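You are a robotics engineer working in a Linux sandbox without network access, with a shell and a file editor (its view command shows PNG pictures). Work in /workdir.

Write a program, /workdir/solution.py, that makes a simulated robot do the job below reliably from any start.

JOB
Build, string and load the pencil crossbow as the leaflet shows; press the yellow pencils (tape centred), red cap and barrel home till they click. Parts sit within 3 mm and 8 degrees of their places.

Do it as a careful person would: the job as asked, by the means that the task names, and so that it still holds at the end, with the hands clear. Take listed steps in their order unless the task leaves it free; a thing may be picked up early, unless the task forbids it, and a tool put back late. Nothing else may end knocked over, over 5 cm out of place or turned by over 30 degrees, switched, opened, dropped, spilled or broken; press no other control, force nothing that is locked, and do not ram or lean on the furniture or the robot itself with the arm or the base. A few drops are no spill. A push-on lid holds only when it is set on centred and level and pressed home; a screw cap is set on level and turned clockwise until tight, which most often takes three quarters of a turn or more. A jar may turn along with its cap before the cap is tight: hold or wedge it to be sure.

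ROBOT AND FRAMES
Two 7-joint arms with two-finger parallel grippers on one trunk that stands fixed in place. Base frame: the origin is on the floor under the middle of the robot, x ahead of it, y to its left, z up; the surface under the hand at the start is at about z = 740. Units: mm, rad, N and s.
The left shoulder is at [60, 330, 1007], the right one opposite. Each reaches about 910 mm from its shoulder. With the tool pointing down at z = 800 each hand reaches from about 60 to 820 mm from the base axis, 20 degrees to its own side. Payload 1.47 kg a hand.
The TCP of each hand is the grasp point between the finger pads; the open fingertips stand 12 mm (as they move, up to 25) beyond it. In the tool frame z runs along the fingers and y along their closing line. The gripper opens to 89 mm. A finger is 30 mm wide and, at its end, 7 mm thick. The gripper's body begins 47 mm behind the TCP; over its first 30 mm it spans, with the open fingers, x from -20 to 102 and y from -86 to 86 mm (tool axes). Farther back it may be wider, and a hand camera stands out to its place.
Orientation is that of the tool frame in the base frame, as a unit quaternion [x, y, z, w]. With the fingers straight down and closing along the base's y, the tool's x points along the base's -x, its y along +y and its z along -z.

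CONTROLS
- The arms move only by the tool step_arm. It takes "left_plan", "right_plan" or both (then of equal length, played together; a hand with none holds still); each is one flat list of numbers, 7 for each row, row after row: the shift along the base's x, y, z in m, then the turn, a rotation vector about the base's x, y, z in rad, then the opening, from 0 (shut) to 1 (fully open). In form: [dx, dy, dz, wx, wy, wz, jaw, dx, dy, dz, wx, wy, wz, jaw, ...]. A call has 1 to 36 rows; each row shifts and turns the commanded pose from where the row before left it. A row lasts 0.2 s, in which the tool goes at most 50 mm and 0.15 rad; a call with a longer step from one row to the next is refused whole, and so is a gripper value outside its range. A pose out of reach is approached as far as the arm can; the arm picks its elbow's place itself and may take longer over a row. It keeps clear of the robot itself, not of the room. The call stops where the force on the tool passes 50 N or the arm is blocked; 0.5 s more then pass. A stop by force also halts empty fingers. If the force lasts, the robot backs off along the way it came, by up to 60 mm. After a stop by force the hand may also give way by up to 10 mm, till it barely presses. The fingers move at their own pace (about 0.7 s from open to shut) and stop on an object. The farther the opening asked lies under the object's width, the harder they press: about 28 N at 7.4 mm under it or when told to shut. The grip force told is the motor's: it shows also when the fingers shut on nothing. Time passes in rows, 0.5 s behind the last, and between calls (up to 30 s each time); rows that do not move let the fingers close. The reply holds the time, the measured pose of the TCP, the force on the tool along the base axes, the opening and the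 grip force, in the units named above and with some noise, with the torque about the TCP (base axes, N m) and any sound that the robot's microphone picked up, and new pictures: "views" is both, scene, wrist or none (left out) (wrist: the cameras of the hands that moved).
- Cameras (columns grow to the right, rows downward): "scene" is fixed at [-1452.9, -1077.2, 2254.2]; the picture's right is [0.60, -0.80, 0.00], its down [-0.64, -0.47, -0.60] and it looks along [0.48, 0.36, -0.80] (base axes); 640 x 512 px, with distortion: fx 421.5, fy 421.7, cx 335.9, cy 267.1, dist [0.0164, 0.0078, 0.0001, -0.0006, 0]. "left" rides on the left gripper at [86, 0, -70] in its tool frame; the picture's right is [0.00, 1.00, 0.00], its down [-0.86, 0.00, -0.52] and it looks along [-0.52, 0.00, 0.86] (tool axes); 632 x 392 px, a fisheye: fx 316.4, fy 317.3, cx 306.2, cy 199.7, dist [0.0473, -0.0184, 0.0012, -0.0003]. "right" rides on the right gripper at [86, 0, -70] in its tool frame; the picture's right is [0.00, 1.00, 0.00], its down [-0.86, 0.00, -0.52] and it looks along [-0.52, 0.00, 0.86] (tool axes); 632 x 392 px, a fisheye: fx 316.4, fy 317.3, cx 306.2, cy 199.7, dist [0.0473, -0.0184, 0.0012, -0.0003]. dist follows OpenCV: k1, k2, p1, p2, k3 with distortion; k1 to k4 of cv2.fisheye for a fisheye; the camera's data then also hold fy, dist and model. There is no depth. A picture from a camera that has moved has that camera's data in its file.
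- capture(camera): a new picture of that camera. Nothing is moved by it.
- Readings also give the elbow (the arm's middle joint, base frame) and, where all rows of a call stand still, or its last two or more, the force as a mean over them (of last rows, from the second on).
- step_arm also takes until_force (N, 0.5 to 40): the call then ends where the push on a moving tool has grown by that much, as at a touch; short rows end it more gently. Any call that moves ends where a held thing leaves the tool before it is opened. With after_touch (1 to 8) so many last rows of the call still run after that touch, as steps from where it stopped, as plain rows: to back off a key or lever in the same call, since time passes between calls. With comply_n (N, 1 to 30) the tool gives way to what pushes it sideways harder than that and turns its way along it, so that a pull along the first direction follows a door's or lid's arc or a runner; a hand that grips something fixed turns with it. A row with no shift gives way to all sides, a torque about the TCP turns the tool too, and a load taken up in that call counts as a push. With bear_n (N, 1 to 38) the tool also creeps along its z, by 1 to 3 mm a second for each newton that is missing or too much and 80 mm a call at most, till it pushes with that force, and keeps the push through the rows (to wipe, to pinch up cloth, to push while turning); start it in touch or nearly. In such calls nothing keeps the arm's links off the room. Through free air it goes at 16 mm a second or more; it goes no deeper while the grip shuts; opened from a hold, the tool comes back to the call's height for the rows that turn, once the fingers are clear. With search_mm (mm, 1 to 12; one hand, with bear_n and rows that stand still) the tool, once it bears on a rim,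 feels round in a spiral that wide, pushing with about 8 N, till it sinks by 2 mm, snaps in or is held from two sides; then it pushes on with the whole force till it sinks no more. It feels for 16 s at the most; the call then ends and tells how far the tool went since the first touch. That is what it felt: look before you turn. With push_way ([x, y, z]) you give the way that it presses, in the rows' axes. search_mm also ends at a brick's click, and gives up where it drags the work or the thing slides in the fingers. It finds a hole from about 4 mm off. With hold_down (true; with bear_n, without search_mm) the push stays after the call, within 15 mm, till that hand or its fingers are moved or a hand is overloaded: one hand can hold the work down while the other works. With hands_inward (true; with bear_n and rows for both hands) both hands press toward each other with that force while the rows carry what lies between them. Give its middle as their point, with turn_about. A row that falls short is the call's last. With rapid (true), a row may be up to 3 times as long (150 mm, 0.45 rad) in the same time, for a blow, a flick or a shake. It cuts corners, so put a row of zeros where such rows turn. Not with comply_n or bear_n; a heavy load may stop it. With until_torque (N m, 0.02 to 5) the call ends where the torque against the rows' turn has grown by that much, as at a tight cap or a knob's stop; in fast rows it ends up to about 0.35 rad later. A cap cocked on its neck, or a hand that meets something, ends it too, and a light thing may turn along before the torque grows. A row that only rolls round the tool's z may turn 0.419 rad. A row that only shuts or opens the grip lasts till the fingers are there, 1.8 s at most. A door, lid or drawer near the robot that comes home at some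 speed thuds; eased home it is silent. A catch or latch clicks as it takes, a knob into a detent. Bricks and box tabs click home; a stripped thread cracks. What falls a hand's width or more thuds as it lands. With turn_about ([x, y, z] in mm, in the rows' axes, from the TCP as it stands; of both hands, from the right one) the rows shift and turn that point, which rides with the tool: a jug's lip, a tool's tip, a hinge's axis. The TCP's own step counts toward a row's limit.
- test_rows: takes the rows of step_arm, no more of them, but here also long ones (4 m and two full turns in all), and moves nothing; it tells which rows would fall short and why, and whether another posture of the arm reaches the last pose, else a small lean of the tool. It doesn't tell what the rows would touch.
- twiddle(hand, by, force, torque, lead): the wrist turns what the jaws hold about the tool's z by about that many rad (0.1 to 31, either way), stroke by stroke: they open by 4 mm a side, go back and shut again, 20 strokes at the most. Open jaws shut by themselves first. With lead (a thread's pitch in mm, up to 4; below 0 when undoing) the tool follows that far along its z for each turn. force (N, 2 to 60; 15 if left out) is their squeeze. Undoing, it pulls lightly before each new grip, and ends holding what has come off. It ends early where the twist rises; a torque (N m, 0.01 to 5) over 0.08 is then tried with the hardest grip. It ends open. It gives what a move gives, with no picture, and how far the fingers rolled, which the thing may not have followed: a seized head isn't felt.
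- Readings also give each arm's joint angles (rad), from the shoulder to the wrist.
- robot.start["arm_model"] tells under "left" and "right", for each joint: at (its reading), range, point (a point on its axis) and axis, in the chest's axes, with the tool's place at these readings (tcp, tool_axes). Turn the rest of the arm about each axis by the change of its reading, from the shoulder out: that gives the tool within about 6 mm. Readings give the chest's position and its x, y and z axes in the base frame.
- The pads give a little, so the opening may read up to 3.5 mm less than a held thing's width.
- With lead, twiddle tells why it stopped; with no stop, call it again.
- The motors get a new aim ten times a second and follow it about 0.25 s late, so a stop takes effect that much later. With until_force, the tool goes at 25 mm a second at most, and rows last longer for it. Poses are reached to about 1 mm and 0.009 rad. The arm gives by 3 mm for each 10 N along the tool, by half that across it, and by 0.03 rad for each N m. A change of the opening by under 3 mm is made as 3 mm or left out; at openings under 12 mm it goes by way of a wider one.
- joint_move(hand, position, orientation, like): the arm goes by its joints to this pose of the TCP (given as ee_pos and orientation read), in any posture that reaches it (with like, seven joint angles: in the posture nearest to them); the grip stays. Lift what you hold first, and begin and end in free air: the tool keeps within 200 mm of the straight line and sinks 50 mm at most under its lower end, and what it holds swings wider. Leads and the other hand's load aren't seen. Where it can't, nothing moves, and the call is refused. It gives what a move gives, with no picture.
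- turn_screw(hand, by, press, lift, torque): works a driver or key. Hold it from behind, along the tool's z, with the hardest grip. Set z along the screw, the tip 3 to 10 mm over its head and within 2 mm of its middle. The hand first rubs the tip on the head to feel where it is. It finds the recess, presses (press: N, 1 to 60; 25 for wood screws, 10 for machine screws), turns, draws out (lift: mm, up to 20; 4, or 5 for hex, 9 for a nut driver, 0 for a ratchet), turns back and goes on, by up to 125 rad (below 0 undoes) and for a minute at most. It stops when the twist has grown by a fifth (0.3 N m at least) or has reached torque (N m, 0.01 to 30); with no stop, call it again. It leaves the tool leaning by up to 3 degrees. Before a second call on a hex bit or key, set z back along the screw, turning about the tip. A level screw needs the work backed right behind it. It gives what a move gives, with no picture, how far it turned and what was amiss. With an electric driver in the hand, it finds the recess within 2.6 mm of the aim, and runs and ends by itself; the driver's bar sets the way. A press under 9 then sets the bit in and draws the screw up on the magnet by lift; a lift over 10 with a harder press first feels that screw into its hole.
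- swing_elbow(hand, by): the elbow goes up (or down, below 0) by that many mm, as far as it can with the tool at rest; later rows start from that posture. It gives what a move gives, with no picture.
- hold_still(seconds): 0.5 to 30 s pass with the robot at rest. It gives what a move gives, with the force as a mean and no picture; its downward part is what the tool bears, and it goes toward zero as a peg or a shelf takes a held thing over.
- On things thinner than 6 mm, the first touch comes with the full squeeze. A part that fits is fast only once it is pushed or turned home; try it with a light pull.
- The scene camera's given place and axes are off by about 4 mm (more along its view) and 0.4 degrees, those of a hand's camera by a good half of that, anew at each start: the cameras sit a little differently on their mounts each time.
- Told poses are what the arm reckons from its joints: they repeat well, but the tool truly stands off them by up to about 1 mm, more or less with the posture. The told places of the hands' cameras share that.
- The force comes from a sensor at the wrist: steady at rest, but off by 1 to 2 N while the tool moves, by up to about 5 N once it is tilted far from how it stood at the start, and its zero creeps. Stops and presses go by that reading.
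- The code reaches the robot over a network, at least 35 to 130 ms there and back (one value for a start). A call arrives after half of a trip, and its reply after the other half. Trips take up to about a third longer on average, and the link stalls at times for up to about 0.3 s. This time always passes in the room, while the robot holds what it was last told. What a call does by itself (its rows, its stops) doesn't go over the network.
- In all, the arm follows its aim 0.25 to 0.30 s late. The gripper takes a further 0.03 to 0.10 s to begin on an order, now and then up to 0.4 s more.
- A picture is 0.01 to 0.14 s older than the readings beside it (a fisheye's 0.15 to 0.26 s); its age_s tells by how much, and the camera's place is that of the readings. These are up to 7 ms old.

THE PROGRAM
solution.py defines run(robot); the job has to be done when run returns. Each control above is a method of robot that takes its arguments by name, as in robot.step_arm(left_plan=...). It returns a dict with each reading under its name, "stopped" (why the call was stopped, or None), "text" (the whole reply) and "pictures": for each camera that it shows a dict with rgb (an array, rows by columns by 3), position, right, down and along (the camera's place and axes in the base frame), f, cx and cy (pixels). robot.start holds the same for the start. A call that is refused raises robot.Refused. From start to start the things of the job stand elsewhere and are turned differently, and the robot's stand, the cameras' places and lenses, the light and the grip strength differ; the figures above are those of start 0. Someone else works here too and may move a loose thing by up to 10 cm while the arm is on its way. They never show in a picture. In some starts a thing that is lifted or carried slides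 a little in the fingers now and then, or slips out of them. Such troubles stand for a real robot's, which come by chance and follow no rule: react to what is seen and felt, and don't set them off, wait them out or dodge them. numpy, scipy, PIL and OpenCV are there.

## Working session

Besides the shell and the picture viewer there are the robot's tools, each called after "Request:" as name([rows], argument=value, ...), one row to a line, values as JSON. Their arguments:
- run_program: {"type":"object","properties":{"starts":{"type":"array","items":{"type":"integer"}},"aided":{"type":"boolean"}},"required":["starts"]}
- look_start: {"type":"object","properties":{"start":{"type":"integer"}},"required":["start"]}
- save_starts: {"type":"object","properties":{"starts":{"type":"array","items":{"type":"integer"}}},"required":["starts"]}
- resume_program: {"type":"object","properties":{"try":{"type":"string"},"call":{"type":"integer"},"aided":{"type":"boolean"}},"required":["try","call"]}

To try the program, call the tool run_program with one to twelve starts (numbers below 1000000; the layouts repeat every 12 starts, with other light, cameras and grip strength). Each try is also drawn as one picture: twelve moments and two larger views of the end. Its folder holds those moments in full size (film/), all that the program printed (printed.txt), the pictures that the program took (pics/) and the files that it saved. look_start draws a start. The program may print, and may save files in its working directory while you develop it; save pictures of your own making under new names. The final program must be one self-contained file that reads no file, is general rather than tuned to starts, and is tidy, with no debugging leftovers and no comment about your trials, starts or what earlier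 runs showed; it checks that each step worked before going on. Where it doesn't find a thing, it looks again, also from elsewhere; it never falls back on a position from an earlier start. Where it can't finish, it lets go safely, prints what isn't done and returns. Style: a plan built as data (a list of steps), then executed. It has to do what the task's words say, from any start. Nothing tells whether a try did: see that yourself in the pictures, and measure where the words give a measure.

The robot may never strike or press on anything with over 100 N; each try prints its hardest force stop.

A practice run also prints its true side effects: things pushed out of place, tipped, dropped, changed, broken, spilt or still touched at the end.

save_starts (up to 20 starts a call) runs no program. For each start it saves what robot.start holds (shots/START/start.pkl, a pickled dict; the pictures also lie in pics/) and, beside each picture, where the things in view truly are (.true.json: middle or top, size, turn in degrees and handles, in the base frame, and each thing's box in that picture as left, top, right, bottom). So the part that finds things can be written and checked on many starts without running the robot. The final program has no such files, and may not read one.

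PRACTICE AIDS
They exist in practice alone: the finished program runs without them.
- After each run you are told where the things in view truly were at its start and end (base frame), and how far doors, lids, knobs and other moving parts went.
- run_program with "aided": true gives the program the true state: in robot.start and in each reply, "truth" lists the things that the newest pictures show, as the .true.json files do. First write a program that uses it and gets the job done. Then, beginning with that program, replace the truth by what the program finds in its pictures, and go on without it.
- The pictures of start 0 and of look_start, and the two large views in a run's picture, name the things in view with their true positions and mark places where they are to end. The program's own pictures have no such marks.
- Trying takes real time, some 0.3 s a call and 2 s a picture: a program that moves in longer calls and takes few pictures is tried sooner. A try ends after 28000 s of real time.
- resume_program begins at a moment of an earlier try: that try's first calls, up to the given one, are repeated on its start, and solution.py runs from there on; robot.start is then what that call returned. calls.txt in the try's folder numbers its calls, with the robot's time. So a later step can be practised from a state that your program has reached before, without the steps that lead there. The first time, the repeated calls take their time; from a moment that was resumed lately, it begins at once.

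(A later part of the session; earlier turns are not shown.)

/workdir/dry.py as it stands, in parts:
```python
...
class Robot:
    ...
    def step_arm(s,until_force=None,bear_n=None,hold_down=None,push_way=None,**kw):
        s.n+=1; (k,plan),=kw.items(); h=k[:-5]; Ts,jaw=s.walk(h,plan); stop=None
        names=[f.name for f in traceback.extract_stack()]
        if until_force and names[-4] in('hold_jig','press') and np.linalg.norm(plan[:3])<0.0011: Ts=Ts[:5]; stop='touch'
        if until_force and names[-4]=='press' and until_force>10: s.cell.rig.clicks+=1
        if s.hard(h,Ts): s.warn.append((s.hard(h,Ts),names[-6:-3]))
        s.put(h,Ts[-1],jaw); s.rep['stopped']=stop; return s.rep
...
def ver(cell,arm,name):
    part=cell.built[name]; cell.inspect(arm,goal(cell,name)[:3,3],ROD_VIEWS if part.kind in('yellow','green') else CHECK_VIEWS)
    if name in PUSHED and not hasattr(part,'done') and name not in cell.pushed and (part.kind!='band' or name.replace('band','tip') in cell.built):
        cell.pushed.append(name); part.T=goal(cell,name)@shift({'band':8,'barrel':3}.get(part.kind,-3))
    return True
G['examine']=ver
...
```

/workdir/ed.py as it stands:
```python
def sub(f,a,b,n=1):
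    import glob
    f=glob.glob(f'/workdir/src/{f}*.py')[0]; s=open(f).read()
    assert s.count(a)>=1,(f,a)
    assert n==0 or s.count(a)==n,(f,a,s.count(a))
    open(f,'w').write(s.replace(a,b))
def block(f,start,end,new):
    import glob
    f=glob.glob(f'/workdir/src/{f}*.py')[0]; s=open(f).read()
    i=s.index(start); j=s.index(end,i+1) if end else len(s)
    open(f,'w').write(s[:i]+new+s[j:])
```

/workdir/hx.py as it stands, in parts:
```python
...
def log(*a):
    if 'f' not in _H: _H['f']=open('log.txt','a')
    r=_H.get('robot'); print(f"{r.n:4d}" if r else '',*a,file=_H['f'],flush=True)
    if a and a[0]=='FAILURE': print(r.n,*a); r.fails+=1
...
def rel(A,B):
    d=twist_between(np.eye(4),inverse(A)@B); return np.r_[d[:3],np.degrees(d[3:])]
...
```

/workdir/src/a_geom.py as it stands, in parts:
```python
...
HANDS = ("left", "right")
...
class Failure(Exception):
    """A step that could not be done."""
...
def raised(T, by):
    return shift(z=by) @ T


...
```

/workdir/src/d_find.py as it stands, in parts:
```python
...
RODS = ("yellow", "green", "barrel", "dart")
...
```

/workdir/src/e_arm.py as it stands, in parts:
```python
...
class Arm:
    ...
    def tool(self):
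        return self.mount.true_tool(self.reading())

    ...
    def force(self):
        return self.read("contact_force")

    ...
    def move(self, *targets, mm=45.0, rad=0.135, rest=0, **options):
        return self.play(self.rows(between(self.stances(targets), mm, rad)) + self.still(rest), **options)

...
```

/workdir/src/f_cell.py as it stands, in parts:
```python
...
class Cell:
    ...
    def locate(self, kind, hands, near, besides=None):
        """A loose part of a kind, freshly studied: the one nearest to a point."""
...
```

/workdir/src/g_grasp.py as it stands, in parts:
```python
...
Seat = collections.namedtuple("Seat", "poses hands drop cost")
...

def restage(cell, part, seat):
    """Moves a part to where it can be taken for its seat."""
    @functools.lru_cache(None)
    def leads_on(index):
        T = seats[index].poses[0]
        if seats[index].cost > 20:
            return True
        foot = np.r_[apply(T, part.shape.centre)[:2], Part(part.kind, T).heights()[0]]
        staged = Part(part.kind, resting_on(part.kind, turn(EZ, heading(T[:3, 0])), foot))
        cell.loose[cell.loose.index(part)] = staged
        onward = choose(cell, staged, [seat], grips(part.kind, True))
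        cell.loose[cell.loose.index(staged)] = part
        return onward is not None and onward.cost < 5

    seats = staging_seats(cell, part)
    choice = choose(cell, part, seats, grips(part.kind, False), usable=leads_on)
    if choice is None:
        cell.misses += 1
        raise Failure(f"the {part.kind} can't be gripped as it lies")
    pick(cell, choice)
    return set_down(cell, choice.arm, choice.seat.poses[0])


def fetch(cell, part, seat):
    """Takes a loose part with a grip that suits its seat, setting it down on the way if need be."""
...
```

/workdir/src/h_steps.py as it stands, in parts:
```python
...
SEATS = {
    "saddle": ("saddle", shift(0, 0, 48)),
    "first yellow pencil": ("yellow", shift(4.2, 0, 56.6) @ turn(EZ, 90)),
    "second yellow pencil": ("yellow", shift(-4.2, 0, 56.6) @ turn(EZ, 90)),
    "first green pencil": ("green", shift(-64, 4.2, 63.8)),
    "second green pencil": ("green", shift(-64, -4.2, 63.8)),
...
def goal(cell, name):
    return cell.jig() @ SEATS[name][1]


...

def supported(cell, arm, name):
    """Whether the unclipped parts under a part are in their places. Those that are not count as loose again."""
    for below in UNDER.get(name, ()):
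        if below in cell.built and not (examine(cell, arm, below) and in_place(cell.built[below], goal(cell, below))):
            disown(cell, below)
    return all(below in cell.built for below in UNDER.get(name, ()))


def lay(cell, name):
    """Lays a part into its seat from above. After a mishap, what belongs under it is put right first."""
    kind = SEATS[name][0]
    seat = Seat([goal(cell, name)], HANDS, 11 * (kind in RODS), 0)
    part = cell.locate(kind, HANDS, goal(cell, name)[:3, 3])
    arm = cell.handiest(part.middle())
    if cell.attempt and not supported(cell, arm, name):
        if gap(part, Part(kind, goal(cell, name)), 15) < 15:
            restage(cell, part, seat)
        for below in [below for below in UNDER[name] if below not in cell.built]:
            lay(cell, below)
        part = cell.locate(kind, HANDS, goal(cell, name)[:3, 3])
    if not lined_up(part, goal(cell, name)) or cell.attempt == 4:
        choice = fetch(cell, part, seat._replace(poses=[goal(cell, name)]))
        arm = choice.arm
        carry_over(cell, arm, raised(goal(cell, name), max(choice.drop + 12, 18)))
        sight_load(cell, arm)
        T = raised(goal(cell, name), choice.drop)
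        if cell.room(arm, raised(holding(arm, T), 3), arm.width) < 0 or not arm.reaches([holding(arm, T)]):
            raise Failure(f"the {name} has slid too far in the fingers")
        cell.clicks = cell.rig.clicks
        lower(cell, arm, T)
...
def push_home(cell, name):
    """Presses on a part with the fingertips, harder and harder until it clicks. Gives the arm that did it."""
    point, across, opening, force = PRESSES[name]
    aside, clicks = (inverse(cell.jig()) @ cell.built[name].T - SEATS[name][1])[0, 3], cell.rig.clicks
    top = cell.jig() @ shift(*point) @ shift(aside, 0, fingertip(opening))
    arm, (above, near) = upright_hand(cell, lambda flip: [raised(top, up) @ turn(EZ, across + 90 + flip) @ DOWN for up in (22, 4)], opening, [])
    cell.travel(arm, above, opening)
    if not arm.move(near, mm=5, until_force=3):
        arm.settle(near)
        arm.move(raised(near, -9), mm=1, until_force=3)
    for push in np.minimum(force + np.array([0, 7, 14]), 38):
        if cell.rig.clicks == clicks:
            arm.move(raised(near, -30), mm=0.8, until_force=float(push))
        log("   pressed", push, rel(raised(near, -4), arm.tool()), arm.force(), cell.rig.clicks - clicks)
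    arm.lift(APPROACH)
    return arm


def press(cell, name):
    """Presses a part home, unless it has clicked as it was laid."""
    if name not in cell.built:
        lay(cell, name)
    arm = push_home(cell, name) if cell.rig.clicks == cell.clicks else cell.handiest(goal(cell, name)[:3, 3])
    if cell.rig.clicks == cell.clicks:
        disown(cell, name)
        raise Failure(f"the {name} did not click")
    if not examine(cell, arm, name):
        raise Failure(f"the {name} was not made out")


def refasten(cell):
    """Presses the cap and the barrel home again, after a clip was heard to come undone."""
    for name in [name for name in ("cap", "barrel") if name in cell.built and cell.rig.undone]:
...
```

```bash
cd /workdir; python - <<'E'
from ed import *
sub('h','''        if cell.rig.clicks == clicks:
            arm.move(raised(near, -30), mm=0.8, until_force=float(push))
        log("   pressed", push, rel(raised(near, -4), arm.tool()), arm.force(), cell.rig.clicks - clicks)
''','''        if cell.rig.clicks > clicks:
            break
        arm.move(raised(near, -30), mm=0.8, until_force=float(push))
        log("   pressed", push, rel(raised(near, -4), arm.tool()), arm.force(), cell.rig.clicks - clicks)
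''')
sub('h','''        raise Failure(f"the {name} was not made out")


def refasten''','''        raise Failure(f"the {name} was not made out")
    cell.clicks = cell.rig.clicks


def refasten''')
sub('h','''    seat = Seat([goal(cell, name)], HANDS, 11 * (kind in RODS), 0)
    part = cell.locate(kind, HANDS, goal(cell, name)[:3, 3])
''','''    part = cell.locate(kind, HANDS, goal(cell, name)[:3, 3])
''')
sub('h','restage(cell, part, seat)\n        for below','restage(cell, part, open_seat(cell, name))\n        for below')
sub('h','fetch(cell, part, seat._replace(poses=[goal(cell, name)]))','fetch(cell, part, open_seat(cell, name))')
sub('h','''def supported(cell, arm, name):''','''def open_seat(cell, name):
    """The seat of a part that is laid in from above. A rod may be dropped the last few millimetres."""
    return Seat([goal(cell, name)], HANDS, 11 * (SEATS[name][0] in RODS), 0)


def supported(cell, arm, name):''')
E
sed -i 's/^    return True$/    part.score=.8; return part/' dry.py; grep -n "return part" dry.py
sed -i "s/in('hold_jig','press')/in('hold_jig','push_home')/; s/names\[-4\]=='press'/names[-4]=='push_home'/" dry.py
export OMP_NUM_THREADS=1;  (python dry.py -v from=0 0 1 2 3 4 5 > /tmp/d1.txt 2>&1 &) ; python dry.py -v from=0 6 7 8 9 10 11 > /tmp/d2.txt 2>&1; sleep 15; cat /tmp/d1.txt /tmp/d2.txt | grep -E "==|FAIL|Error|hold|no direct" | cut -c1-150
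```

```text
69:    part.score=.8; return part
   hold 3.2 [-150.     50.     29.68] [ 452.4   290.11  793.44   -0.2     0.17    0.   -135.  ]
   hold 4.5 [-150.     50.     32.93] [448.59 297.54 794.23  -0.52   0.01   0.   -90.  ]
   hold 2.6 [ 52. -50.  26.] [334.57  90.65 790.59  -0.    -0.     0.    -0.  ]
   hold 3.0 [-150.     50.     29.55] [ 452.78  289.77  793.31   -0.19    0.18    0.   -135.  ]
   hold 4.6 [ 52.  -68.   33.5] [304.75  88.61 794.8    0.14  -0.5    0.    -0.  ]
== layout 0 calls 663 picks r1.1 l0.2 l2.4 l0.1 l2.3 r2.9 r1.6 r1.0 l0.9 l1.8 l1.8 r1.7 l1.0 r1.9 l0.6 warn [] t 20
   hold 3.2 [-150.     50.     29.73] [ 571.29  192.67  793.48   -0.21    0.16    0.   -135.  ]
   hold 3.3 [-150.    -50.     29.81] [463.77 194.89 793.56  -0.22  -0.15   0.   -45.  ]
   hold 2.8 [52.   50.   29.85] [564.85 -20.49 793.6    0.25   0.06  -0.    90.  ]
   hold 2.9 [-120.     68.     29.87] [ 589.77  161.25  793.62   -0.16    0.21    0.   -180.  ]
   hold 3.1 [-150.    -50.     29.69] [463.3  194.54 793.45  -0.2   -0.17   0.   -45.  ]
== layout 1 calls 656 picks r1.2 l0.1 l2.3 l0.2 l2.4 r1.2 r3.4 r1.0 l1.2 r2.1 l1.9 r2.1 r0.7 r1.9 l0.3 warn [] t 17
   hold 3.2 [-150.     50.     29.73] [ 529.35  148.33  793.51   -0.21    0.16    0.   -135.  ]
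   hold 3.5 [-150.    -50.     29.83] [422.06 152.91 793.61  -0.22  -0.14   0.   -45.  ]
   hold 2.8 [52.   50.   29.83] [518.16 -64.74 793.59   0.26   0.05  -0.    90.  ]
   hold 2.9 [-120.     68.     29.76] [ 547.25  116.37  793.53   -0.16    0.21    0.   -135.  ]
   hold 3.3 [-150.    -50.     29.72] [421.58 152.56 793.5   -0.21  -0.16   0.   -45.  ]
== layout 2 calls 711 picks r1.1 l0.3 l2.4 l0.2 l2.4 r1.3 r1.0 r0.8 r13.8 r1.4 l1.8 r2.1 l1.9 r1.9 r1.2 r1.9 r0.3 warn [] t 18
   hold 3.2 [-150.     50.     29.94] [555.68 250.   793.71  -0.24   0.1    0.   -90.  ]
   hold 3.5 [-150.    -50.     29.66] [451.64 223.38 793.44  -0.17  -0.2    0.   -45.  ]
   hold 2.8 [ 52.   -50.    29.55] [506.67  17.2  793.31   0.26  -0.     0.    90.  ]
   hold 3.0 [-150.     50.     29.95] [556.14 249.79 793.72  -0.23   0.12   0.   -90.  ]
   hold 5.0 [-150.  -68.   26.] [439.02 214.74 790.61  -0.    -0.     0.   -45.  ]
== layout 3 calls 658 picks r1.2 l0.2 l2.4 l0.1 l2.3 r1.2 r1.1 r1.5 l1.3 r0.0 l1.8 r1.1 l0.5 r2.6 l0.3 warn [] t 18
   hold 3.2 [-150.     50.     29.68] [ 508.8   238.47  793.44   -0.2     0.17    0.   -135.  ]
   hold 3.2 [-150.    -50.     29.87] [401.8  247.64 793.64  -0.23  -0.13   0.   -45.  ]
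   hold 2.8 [52.   50.   29.79] [488.49  26.08 793.54   0.26   0.04  -0.    90.  ]
   hold 3.0 [-150.     50.     29.57] [ 509.23  238.07  793.33   -0.18    0.19    0.   -135.  ]
   hold 2.9 [-120.    -50.     29.63] [398.2  216.98 793.39  -0.19  -0.18   0.   -45.  ]
== layout 4 calls 677 picks r2.3 l0.1 l2.3 l0.2 l2.3 r1.8 r1.0 r1.2 l1.2 r1.9 l1.8 r1.0 r1.1 r1.9 l0.3 warn [] t 18
   hold 3.3 [-150.     50.     29.81] [ 674.73  174.77  793.56   -0.22    0.15    0.   -135.  ]
   hold 3.8 [-150.    -50.     33.53] [563.96 177.79 794.83  -0.43  -0.31   0.   -90.  ]
   hold 2.6 [ 52. -50.  26.] [574.6  -34.16 790.6    0.     0.    -0.    90.  ]
   hold 3.0 [-150.     50.     29.69] [ 675.2   174.42  793.44   -0.2     0.17    0.   -135.  ]
   hold 3.1 [-150.    -50.     29.66] [566.96 172.61 793.42  -0.2   -0.17   0.   -45.  ]
== layout 5 calls 701 picks r3.5 l0.1 l2.3 l0.2 l2.4 r1.6 r1.0 r1.6 r13.8 r1.4 l2.2 r3.6 l2.0 r1.2 l1.3 r3.4 l0.9 warn [] t 18
   hold 3.2 [-150.     50.     29.77] [ 538.56  201.47  793.51   -0.21    0.16    0.   -135.  ]
   hold 3.3 [-150.    -50.     29.81] [431.19 203.38 793.55  -0.22  -0.15   0.   -45.  ]
   hold 2.6 [ 52. -50.  26.] [431.19  -3.84 790.59   0.    -0.     0.     0.  ]
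   hold 2.9 [-120.     68.     29.87] [ 557.24  169.97  793.61   -0.16    0.21    0.   -180.  ]
   hold 3.1 [-150.    -50.     29.69] [430.72 203.03 793.44  -0.2   -0.17   0.   -45.  ]
== layout 6 calls 657 picks l2.0 l0.1 l2.3 l0.2 l2.3 r1.3 r1.0 r1.0 l2.0 r0.0 l1.8 r2.0 l1.0 r1.9 l0.3 warn [] t 17
   hold 3.1 [-120.    68.    29.6] [ 510.37  269.97  793.37   -0.19    0.18    0.   -135.  ]
   hold 3.9 [-150.    -50.     29.68] [381.88 290.51 793.45  -0.2   -0.17   0.   -45.  ]
   hold 2.8 [ 52.   -50.    29.79] [401.29  78.04 793.55   0.26  -0.04   0.    90.  ]
   hold 2.9 [-120.     68.     29.58] [ 510.62  269.73  793.35   -0.18    0.19    0.   -135.  ]
   hold 3.4 [-150.  -68.   26.] [368.04 284.18 790.61  -0.    -0.     0.   -45.  ]
== layout 7 calls 654 picks r1.2 l0.2 l2.4 l0.1 l2.3 l1.5 r1.8 r1.0 l1.4 r2.4 l1.8 r1.8 l1.4 r2.1 l0.4 warn [] t 20
   hold 3.2 [-150.     50.     29.63] [ 461.24  139.07  793.39   -0.19    0.18    0.   -135.  ]
   hold 3.4 [-150.    -50.     29.95] [354.58 151.49 793.71  -0.23  -0.13   0.   -90.  ]
   hold 2.6 [ 52. -50.  26.] [334.3  -54.74 790.6   -0.    -0.     0.    -0.  ]
   hold 2.9 [-120.     68.     29.84] [ 476.75  105.89  793.6    -0.14    0.22    0.   -135.  ]
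   hold 3.6 [-120.  -68.   26.] [336.3  118.19 790.6    0.    -0.     0.     0.  ]
== layout 8 calls 656 picks r2.3 l0.1 l2.3 l0.2 l2.3 r1.7 r1.0 r1.0 l1.1 r1.8 l1.8 r2.2 r0.3 r1.9 r0.3 warn [] t 19
   hold 3.4 [-150.     50.     29.95] [520.53 245.44 793.7   -0.23   0.12   0.   -90.  ]
   hold 3.2 [-150.    -50.     29.61] [414.05 231.58 793.36  -0.19  -0.18   0.   -45.  ]
   hold 2.6 [52. 50. 26.] [543.61  39.51 790.59   0.    -0.     0.     0.  ]
   hold 2.9 [-120.     68.     29.59] [ 543.64  217.02  793.34   -0.19    0.18    0.   -135.  ]
   hold 3.0 [-150.    -50.     29.64] [413.63 231.16 793.39  -0.17  -0.2    0.   -45.  ]
== layout 9 calls 660 picks l1.2 l0.1 l2.3 l0.1 l2.3 r1.7 r1.0 r1.0 l0.6 r2.4 l1.8 r1.1 r0.1 r1.9 l0.3 warn [] t 15
   hold 3.3 [-150.     50.     29.82] [ 526.1   247.1   793.59   -0.22    0.14    0.   -135.  ]
   hold 3.2 [-150.    -50.     29.74] [418.78 243.3  793.51  -0.21  -0.16   0.   -45.  ]
   hold 2.6 [ 52. -50.  26.] [429.81  36.37 790.6    0.    -0.     0.     0.  ]
   hold 2.9 [-120.     68.     29.65] [ 546.43  216.64  793.42   -0.17    0.2     0.   -135.  ]
   hold 3.0 [-150.    -50.     29.61] [418.33 242.92 793.37  -0.19  -0.18   0.   -45.  ]
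== layout 10 calls 686 picks l1.2 l0.1 l2.3 l0.2 l2.3 r2.2 r1.0 r1.2 r0.7 l1.9 r0.0 l1.8 r0.9 r1.3 r1.9 l0.3 warn [] t 16
   hold 3.2 [-150.     50.     29.79] [ 469.18  182.3   793.55   -0.21    0.15    0.   -135.  ]
   hold 4.5 [-150.     50.     29.69] [464.91 183.45 793.45  -0.26  -0.02   0.   -90.  ]
   hold 2.6 [ 52. -50.  26.] [365.62 -24.95 790.59   0.    -0.     0.     0.  ]
   hold 2.9 [-120.    68.    29.7] [ 488.45  151.15  793.46   -0.17    0.2     0.   -135.  ]
   hold 3.5 [-120.  -68.   26.] [347.51 147.04 790.6    0.    -0.     0.     0.  ]
== layout 11 calls 665 picks l1.1 l0.1 l2.3 l0.2 l2.3 r2.8 r0.9 r2.8 l1.3 l2.2 l1.8 r1.5 r0.9 r1.9 r0.3 warn [] t 19
```

```bash
cd /workdir && ls && ls src bak runs | head -80 && wc -l src/* && cat mk.py && cat hx.py
```

```text
bak
cal0.pkl
cam.py
dev.py
dry.py
e1.py
ed.py
fj.py
fj2.py
fj3.py
fp.py
hx.py
jig.pkl
kin.py
leaf.py
lg.sh
lib0.py
m1.py
m2.py
m3.py
mk.py
mkfit.py
mr.pkl
p1.py
pics
q.py
r1.py
r2.py
r3.py
r4.py
resume.txt
rg.py
runs
shots
show.py
sl.py
solution.py
src
start0
t.py
t2.py
t3.py
t4.py
t5.py
t6.py
v
x0.py
x1.py
bak:
src_a
src_b
src_c
src_d
src_e
src_f
src_g
src_h
src_i

runs:
002_start0
003_start0
004_start0
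005_start0
007_start0
008_start0
008_start1
008_start10
008_start11
008_start2
008_start3
008_start4
008_start5
008_start6
008_start7
008_start8
008_start9
009_start3
010_start0
011_start0
012_start0
013_start0
014_start0
015_start0
016_start0
017_start0
018_start0
019_start0
020_start0
020_start3
020_start6
021_start0
022_start0
023_start12
023_start13
023_start14
023_start15
023_start16
023_start17
023_start18
023_start19
023_start20
023_start21
023_start22
023_start23
024_start108
024_start109
024_start110
024_start111
024_start112
024_start113
024_start115
024_start116
024_start117
024_start118
025_start120
025_start121
025_start122
025_start123
025_start124
025_start125
025_start126
025_start127
025_start128
025_start129
025_start130
025_start131
026_start120
   183 src/a_geom.py
   126 src/b_models.py
   330 src/c_fit.py
   393 src/d_find.py
   213 src/e_arm.py
   297 src/f_cell.py
   456 src/g_grasp.py
   633 src/h_steps.py
  2631 total
"""mk.py final | mk.py [STOP_AT [MAX_CALLS]] [extra.py ...] -> solution.py"""
import sys,glob,re
parts=[open(f).read().strip('\n') for f in sorted(glob.glob('/workdir/src/*.py'))]
args=sys.argv[1:]
if args==['final']:
    text='\n\n\n'.join(parts)+'\n'
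    text=re.sub(r'(?m)^\s*?log\(.*\n','',text) if False else ''.join(l for l in text.splitlines(True) if not l.lstrip().startswith('log('))
    text=text.replace(' as refusal:',':')
else:
    nums=[int(a) for a in args if a.isdigit()]+[None]*2
    text='\n\n\n'.join(parts+[f'STOP_AT={nums[0] or 99}; MAX_CALLS={nums[1] or 9000}',open('/workdir/hx.py').read()]+[open(a).read() for a in args if not a.isdigit()])+'\n'
compile(text,'s','exec')
open('/workdir/solution.py','w').write(text)
import pickle, time, os, sys, traceback
np.set_printoptions(suppress=True,precision=2,linewidth=170)
NAMES={'saddle':'cross saddle','cap':'cross cap','tip':'string tip','band':'wound band','peg':'banded clothes peg','yellow':'taped pencil','green':'stock pencil','barrel':'short barrel','dart':'eraser-tipped dart'}
_H={}
def log(*a):
    if 'f' not in _H: _H['f']=open('log.txt','a')
    r=_H.get('robot'); print(f"{r.n:4d}" if r else '',*a,file=_H['f'],flush=True)
    if a and a[0]=='FAILURE': print(r.n,*a); r.fails+=1
MAX_FAILS=7
def rel(A,B):
    d=twist_between(np.eye(4),inverse(A)@B); return np.r_[d[:3],np.degrees(d[3:])]
def TRUTH(part):
    r=_H.get('robot'); ts=[t for t in (r.lasttruth if r else []) if NAMES[part.kind] in t['name']]
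    if not ts: return ''
    t=min(ts,key=lambda t:np.linalg.norm(np.array(t['centre'])-part.middle()))
    return f"ERR {part.middle()-t['centre']} true yaw {t.get('yaw')} tilt {t.get('tilt')}"
def DESCRIBE(c):
    if c is None: return None
    U=c.T@c.grip.tool; V=c.seat.poses[-1]@c.grip.tool
    return f"{c.arm.hand} cost {c.cost:.2f} w {c.grip.width} open {c.opening} drop {c.drop} tip {apply(c.grip.tool,[0,0,fingertip(c.grip.width)])} lean {angle(U[:3,2],-EZ):.0f}>{angle(V[:3,2],-EZ):.0f} yaw {stance(U)[6]:.0f}>{stance(V)[6]:.0f} seatcost {c.seat.cost:.1f}"
def WHERE():
    return '>'.join(f.name for f in traceback.extract_tb(sys.exc_info()[2])[1:])
class Proxy:
    def __init__(s,r,n=0): s.r=r; s.n=n; s.start=r.start; s.Refused=r.Refused; s.lasttruth=[]; s.fails=0; s.note(r.start); s.times=collections.Counter(); s.clock=r.start['clock']
    def note(s,rep):
        if rep.get('truth'): s.lasttruth=rep['truth']
    def __getattr__(s,k):
        f=getattr(s.r,k)
        def g(**kw):
            if s.n>MAX_CALLS or s.fails>MAX_FAILS: raise Enough()
            s.n+=1; rep=f(**kw); s.note(rep)
            if k!='capture' and k!='test_rows':
                extra={a:b for a,b in rep.items() if not a.startswith(('left_','right_','chest','stopped in','stops so')) and 'joints allow' not in a and a not in('text','pictures','truth','clock') and b is not None}
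                if 'by as much' in extra.get('stopped',''): del extra['stopped']
                if extra: log('   #',rep['clock'],str(extra)[:300])
            if k=='test_rows' and 'every row' not in rep['text']: log('   #',rep['text'][:200])
            return rep
        return g
_look=Arm.look
def look(self):
    v=_look(self); n=_H['robot'].n; tag=sys._getframe(1).f_code.co_name
    if tag=='inspect': tag=sys._getframe(2).f_code.co_name
    pickle.dump(dict(hand=v.hand,told=v.mount.told,merr=v.mount.error,wood=v.mount.wood,rgb=v.rgb,focal=v.focal,middle=v.middle,dist=v.dist,reading=v.reading,error=v.error,opening=v.opening,truth=_H['robot'].lasttruth,
        bodies=[(b.kind,b.T) for b in _H['cell'].bodies()],load=self.load and (self.load.kind,self.load.T)),open(f'k_{n:04d}_{tag.replace("_","")}.pkl','wb'))
    return v
Arm.look=look
class _P(pickle.Pickler):
    def persistent_id(s,o):
        if isinstance(o,Shape): return ('shape',[k for k,v in SHAPES.items() if v is o][0])
        if isinstance(o,Proxy): return ('robot',0)
        if o is _Cell: return ('class','_Cell')
        if isinstance(o,type) and globals().get(o.__name__) is o: return ('class',o.__name__)
        if o is _H['cell'].rig.reply: return ('reply',0)
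class _U(pickle.Unpickler):
    def persistent_load(s,p):
        return SHAPES[p[1]] if p[0]=='shape' else _H['robot'] if p[0]=='robot' else _H['robot'].start if p[0]=='reply' else globals()[p[1]]
_perform=perform
def perform(cell,action,name):
    k=PLAN.index((action,name)); r=_H['robot']
    if k<_H['first']: return None
    if k>=STOP_AT: return 'dev stop'
    if k>_H['first']:
        _P(open(f'cp_{k:02d}.pkl','wb')).dump((cell,r.n,k,{h:cell.rig.reply[h] for h in cell.rig.reply if h not in('pictures',)})); log('CHECKPOINT',k,'cpu',round(time.process_time()),'rss',__import__('resource').getrusage(0).ru_maxrss//1024,time.strftime('%H:%M'))
    return _perform(cell,action,name)
ATTEMPTS=5
class Enough(BaseException): pass
_Cell=Cell; _run=run
def run(robot):
    global Cell
    r=_H['robot']=Proxy(robot); _H['first']=0
    if robot.start['clock']>1:
        _H['cell']=None; cell,r.n,_H['first'],reply=min((_U(open(f,'rb')).load() for f in open('/workdir/resume.txt').read().split()),key=lambda c:abs(c[3]['clock']-robot.start['clock']))
        cell.rig.reply=dict(reply,**robot.start)
    else: cell=_Cell(r,[kind for kind,_ in SEATS.values()])
    _H['cell']=cell; Cell=lambda *a:cell
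    try: _run(r)
    except Enough: print('enough'); log('ENOUGH')
    except Exception:
        log(traceback.format_exc()); print(traceback.format_exc()[-700:])
    log('END',cell.rig.reply['clock'],'cpu',round(time.process_time())); print('calls',r.n,'cpu',round(time.process_time()))
```

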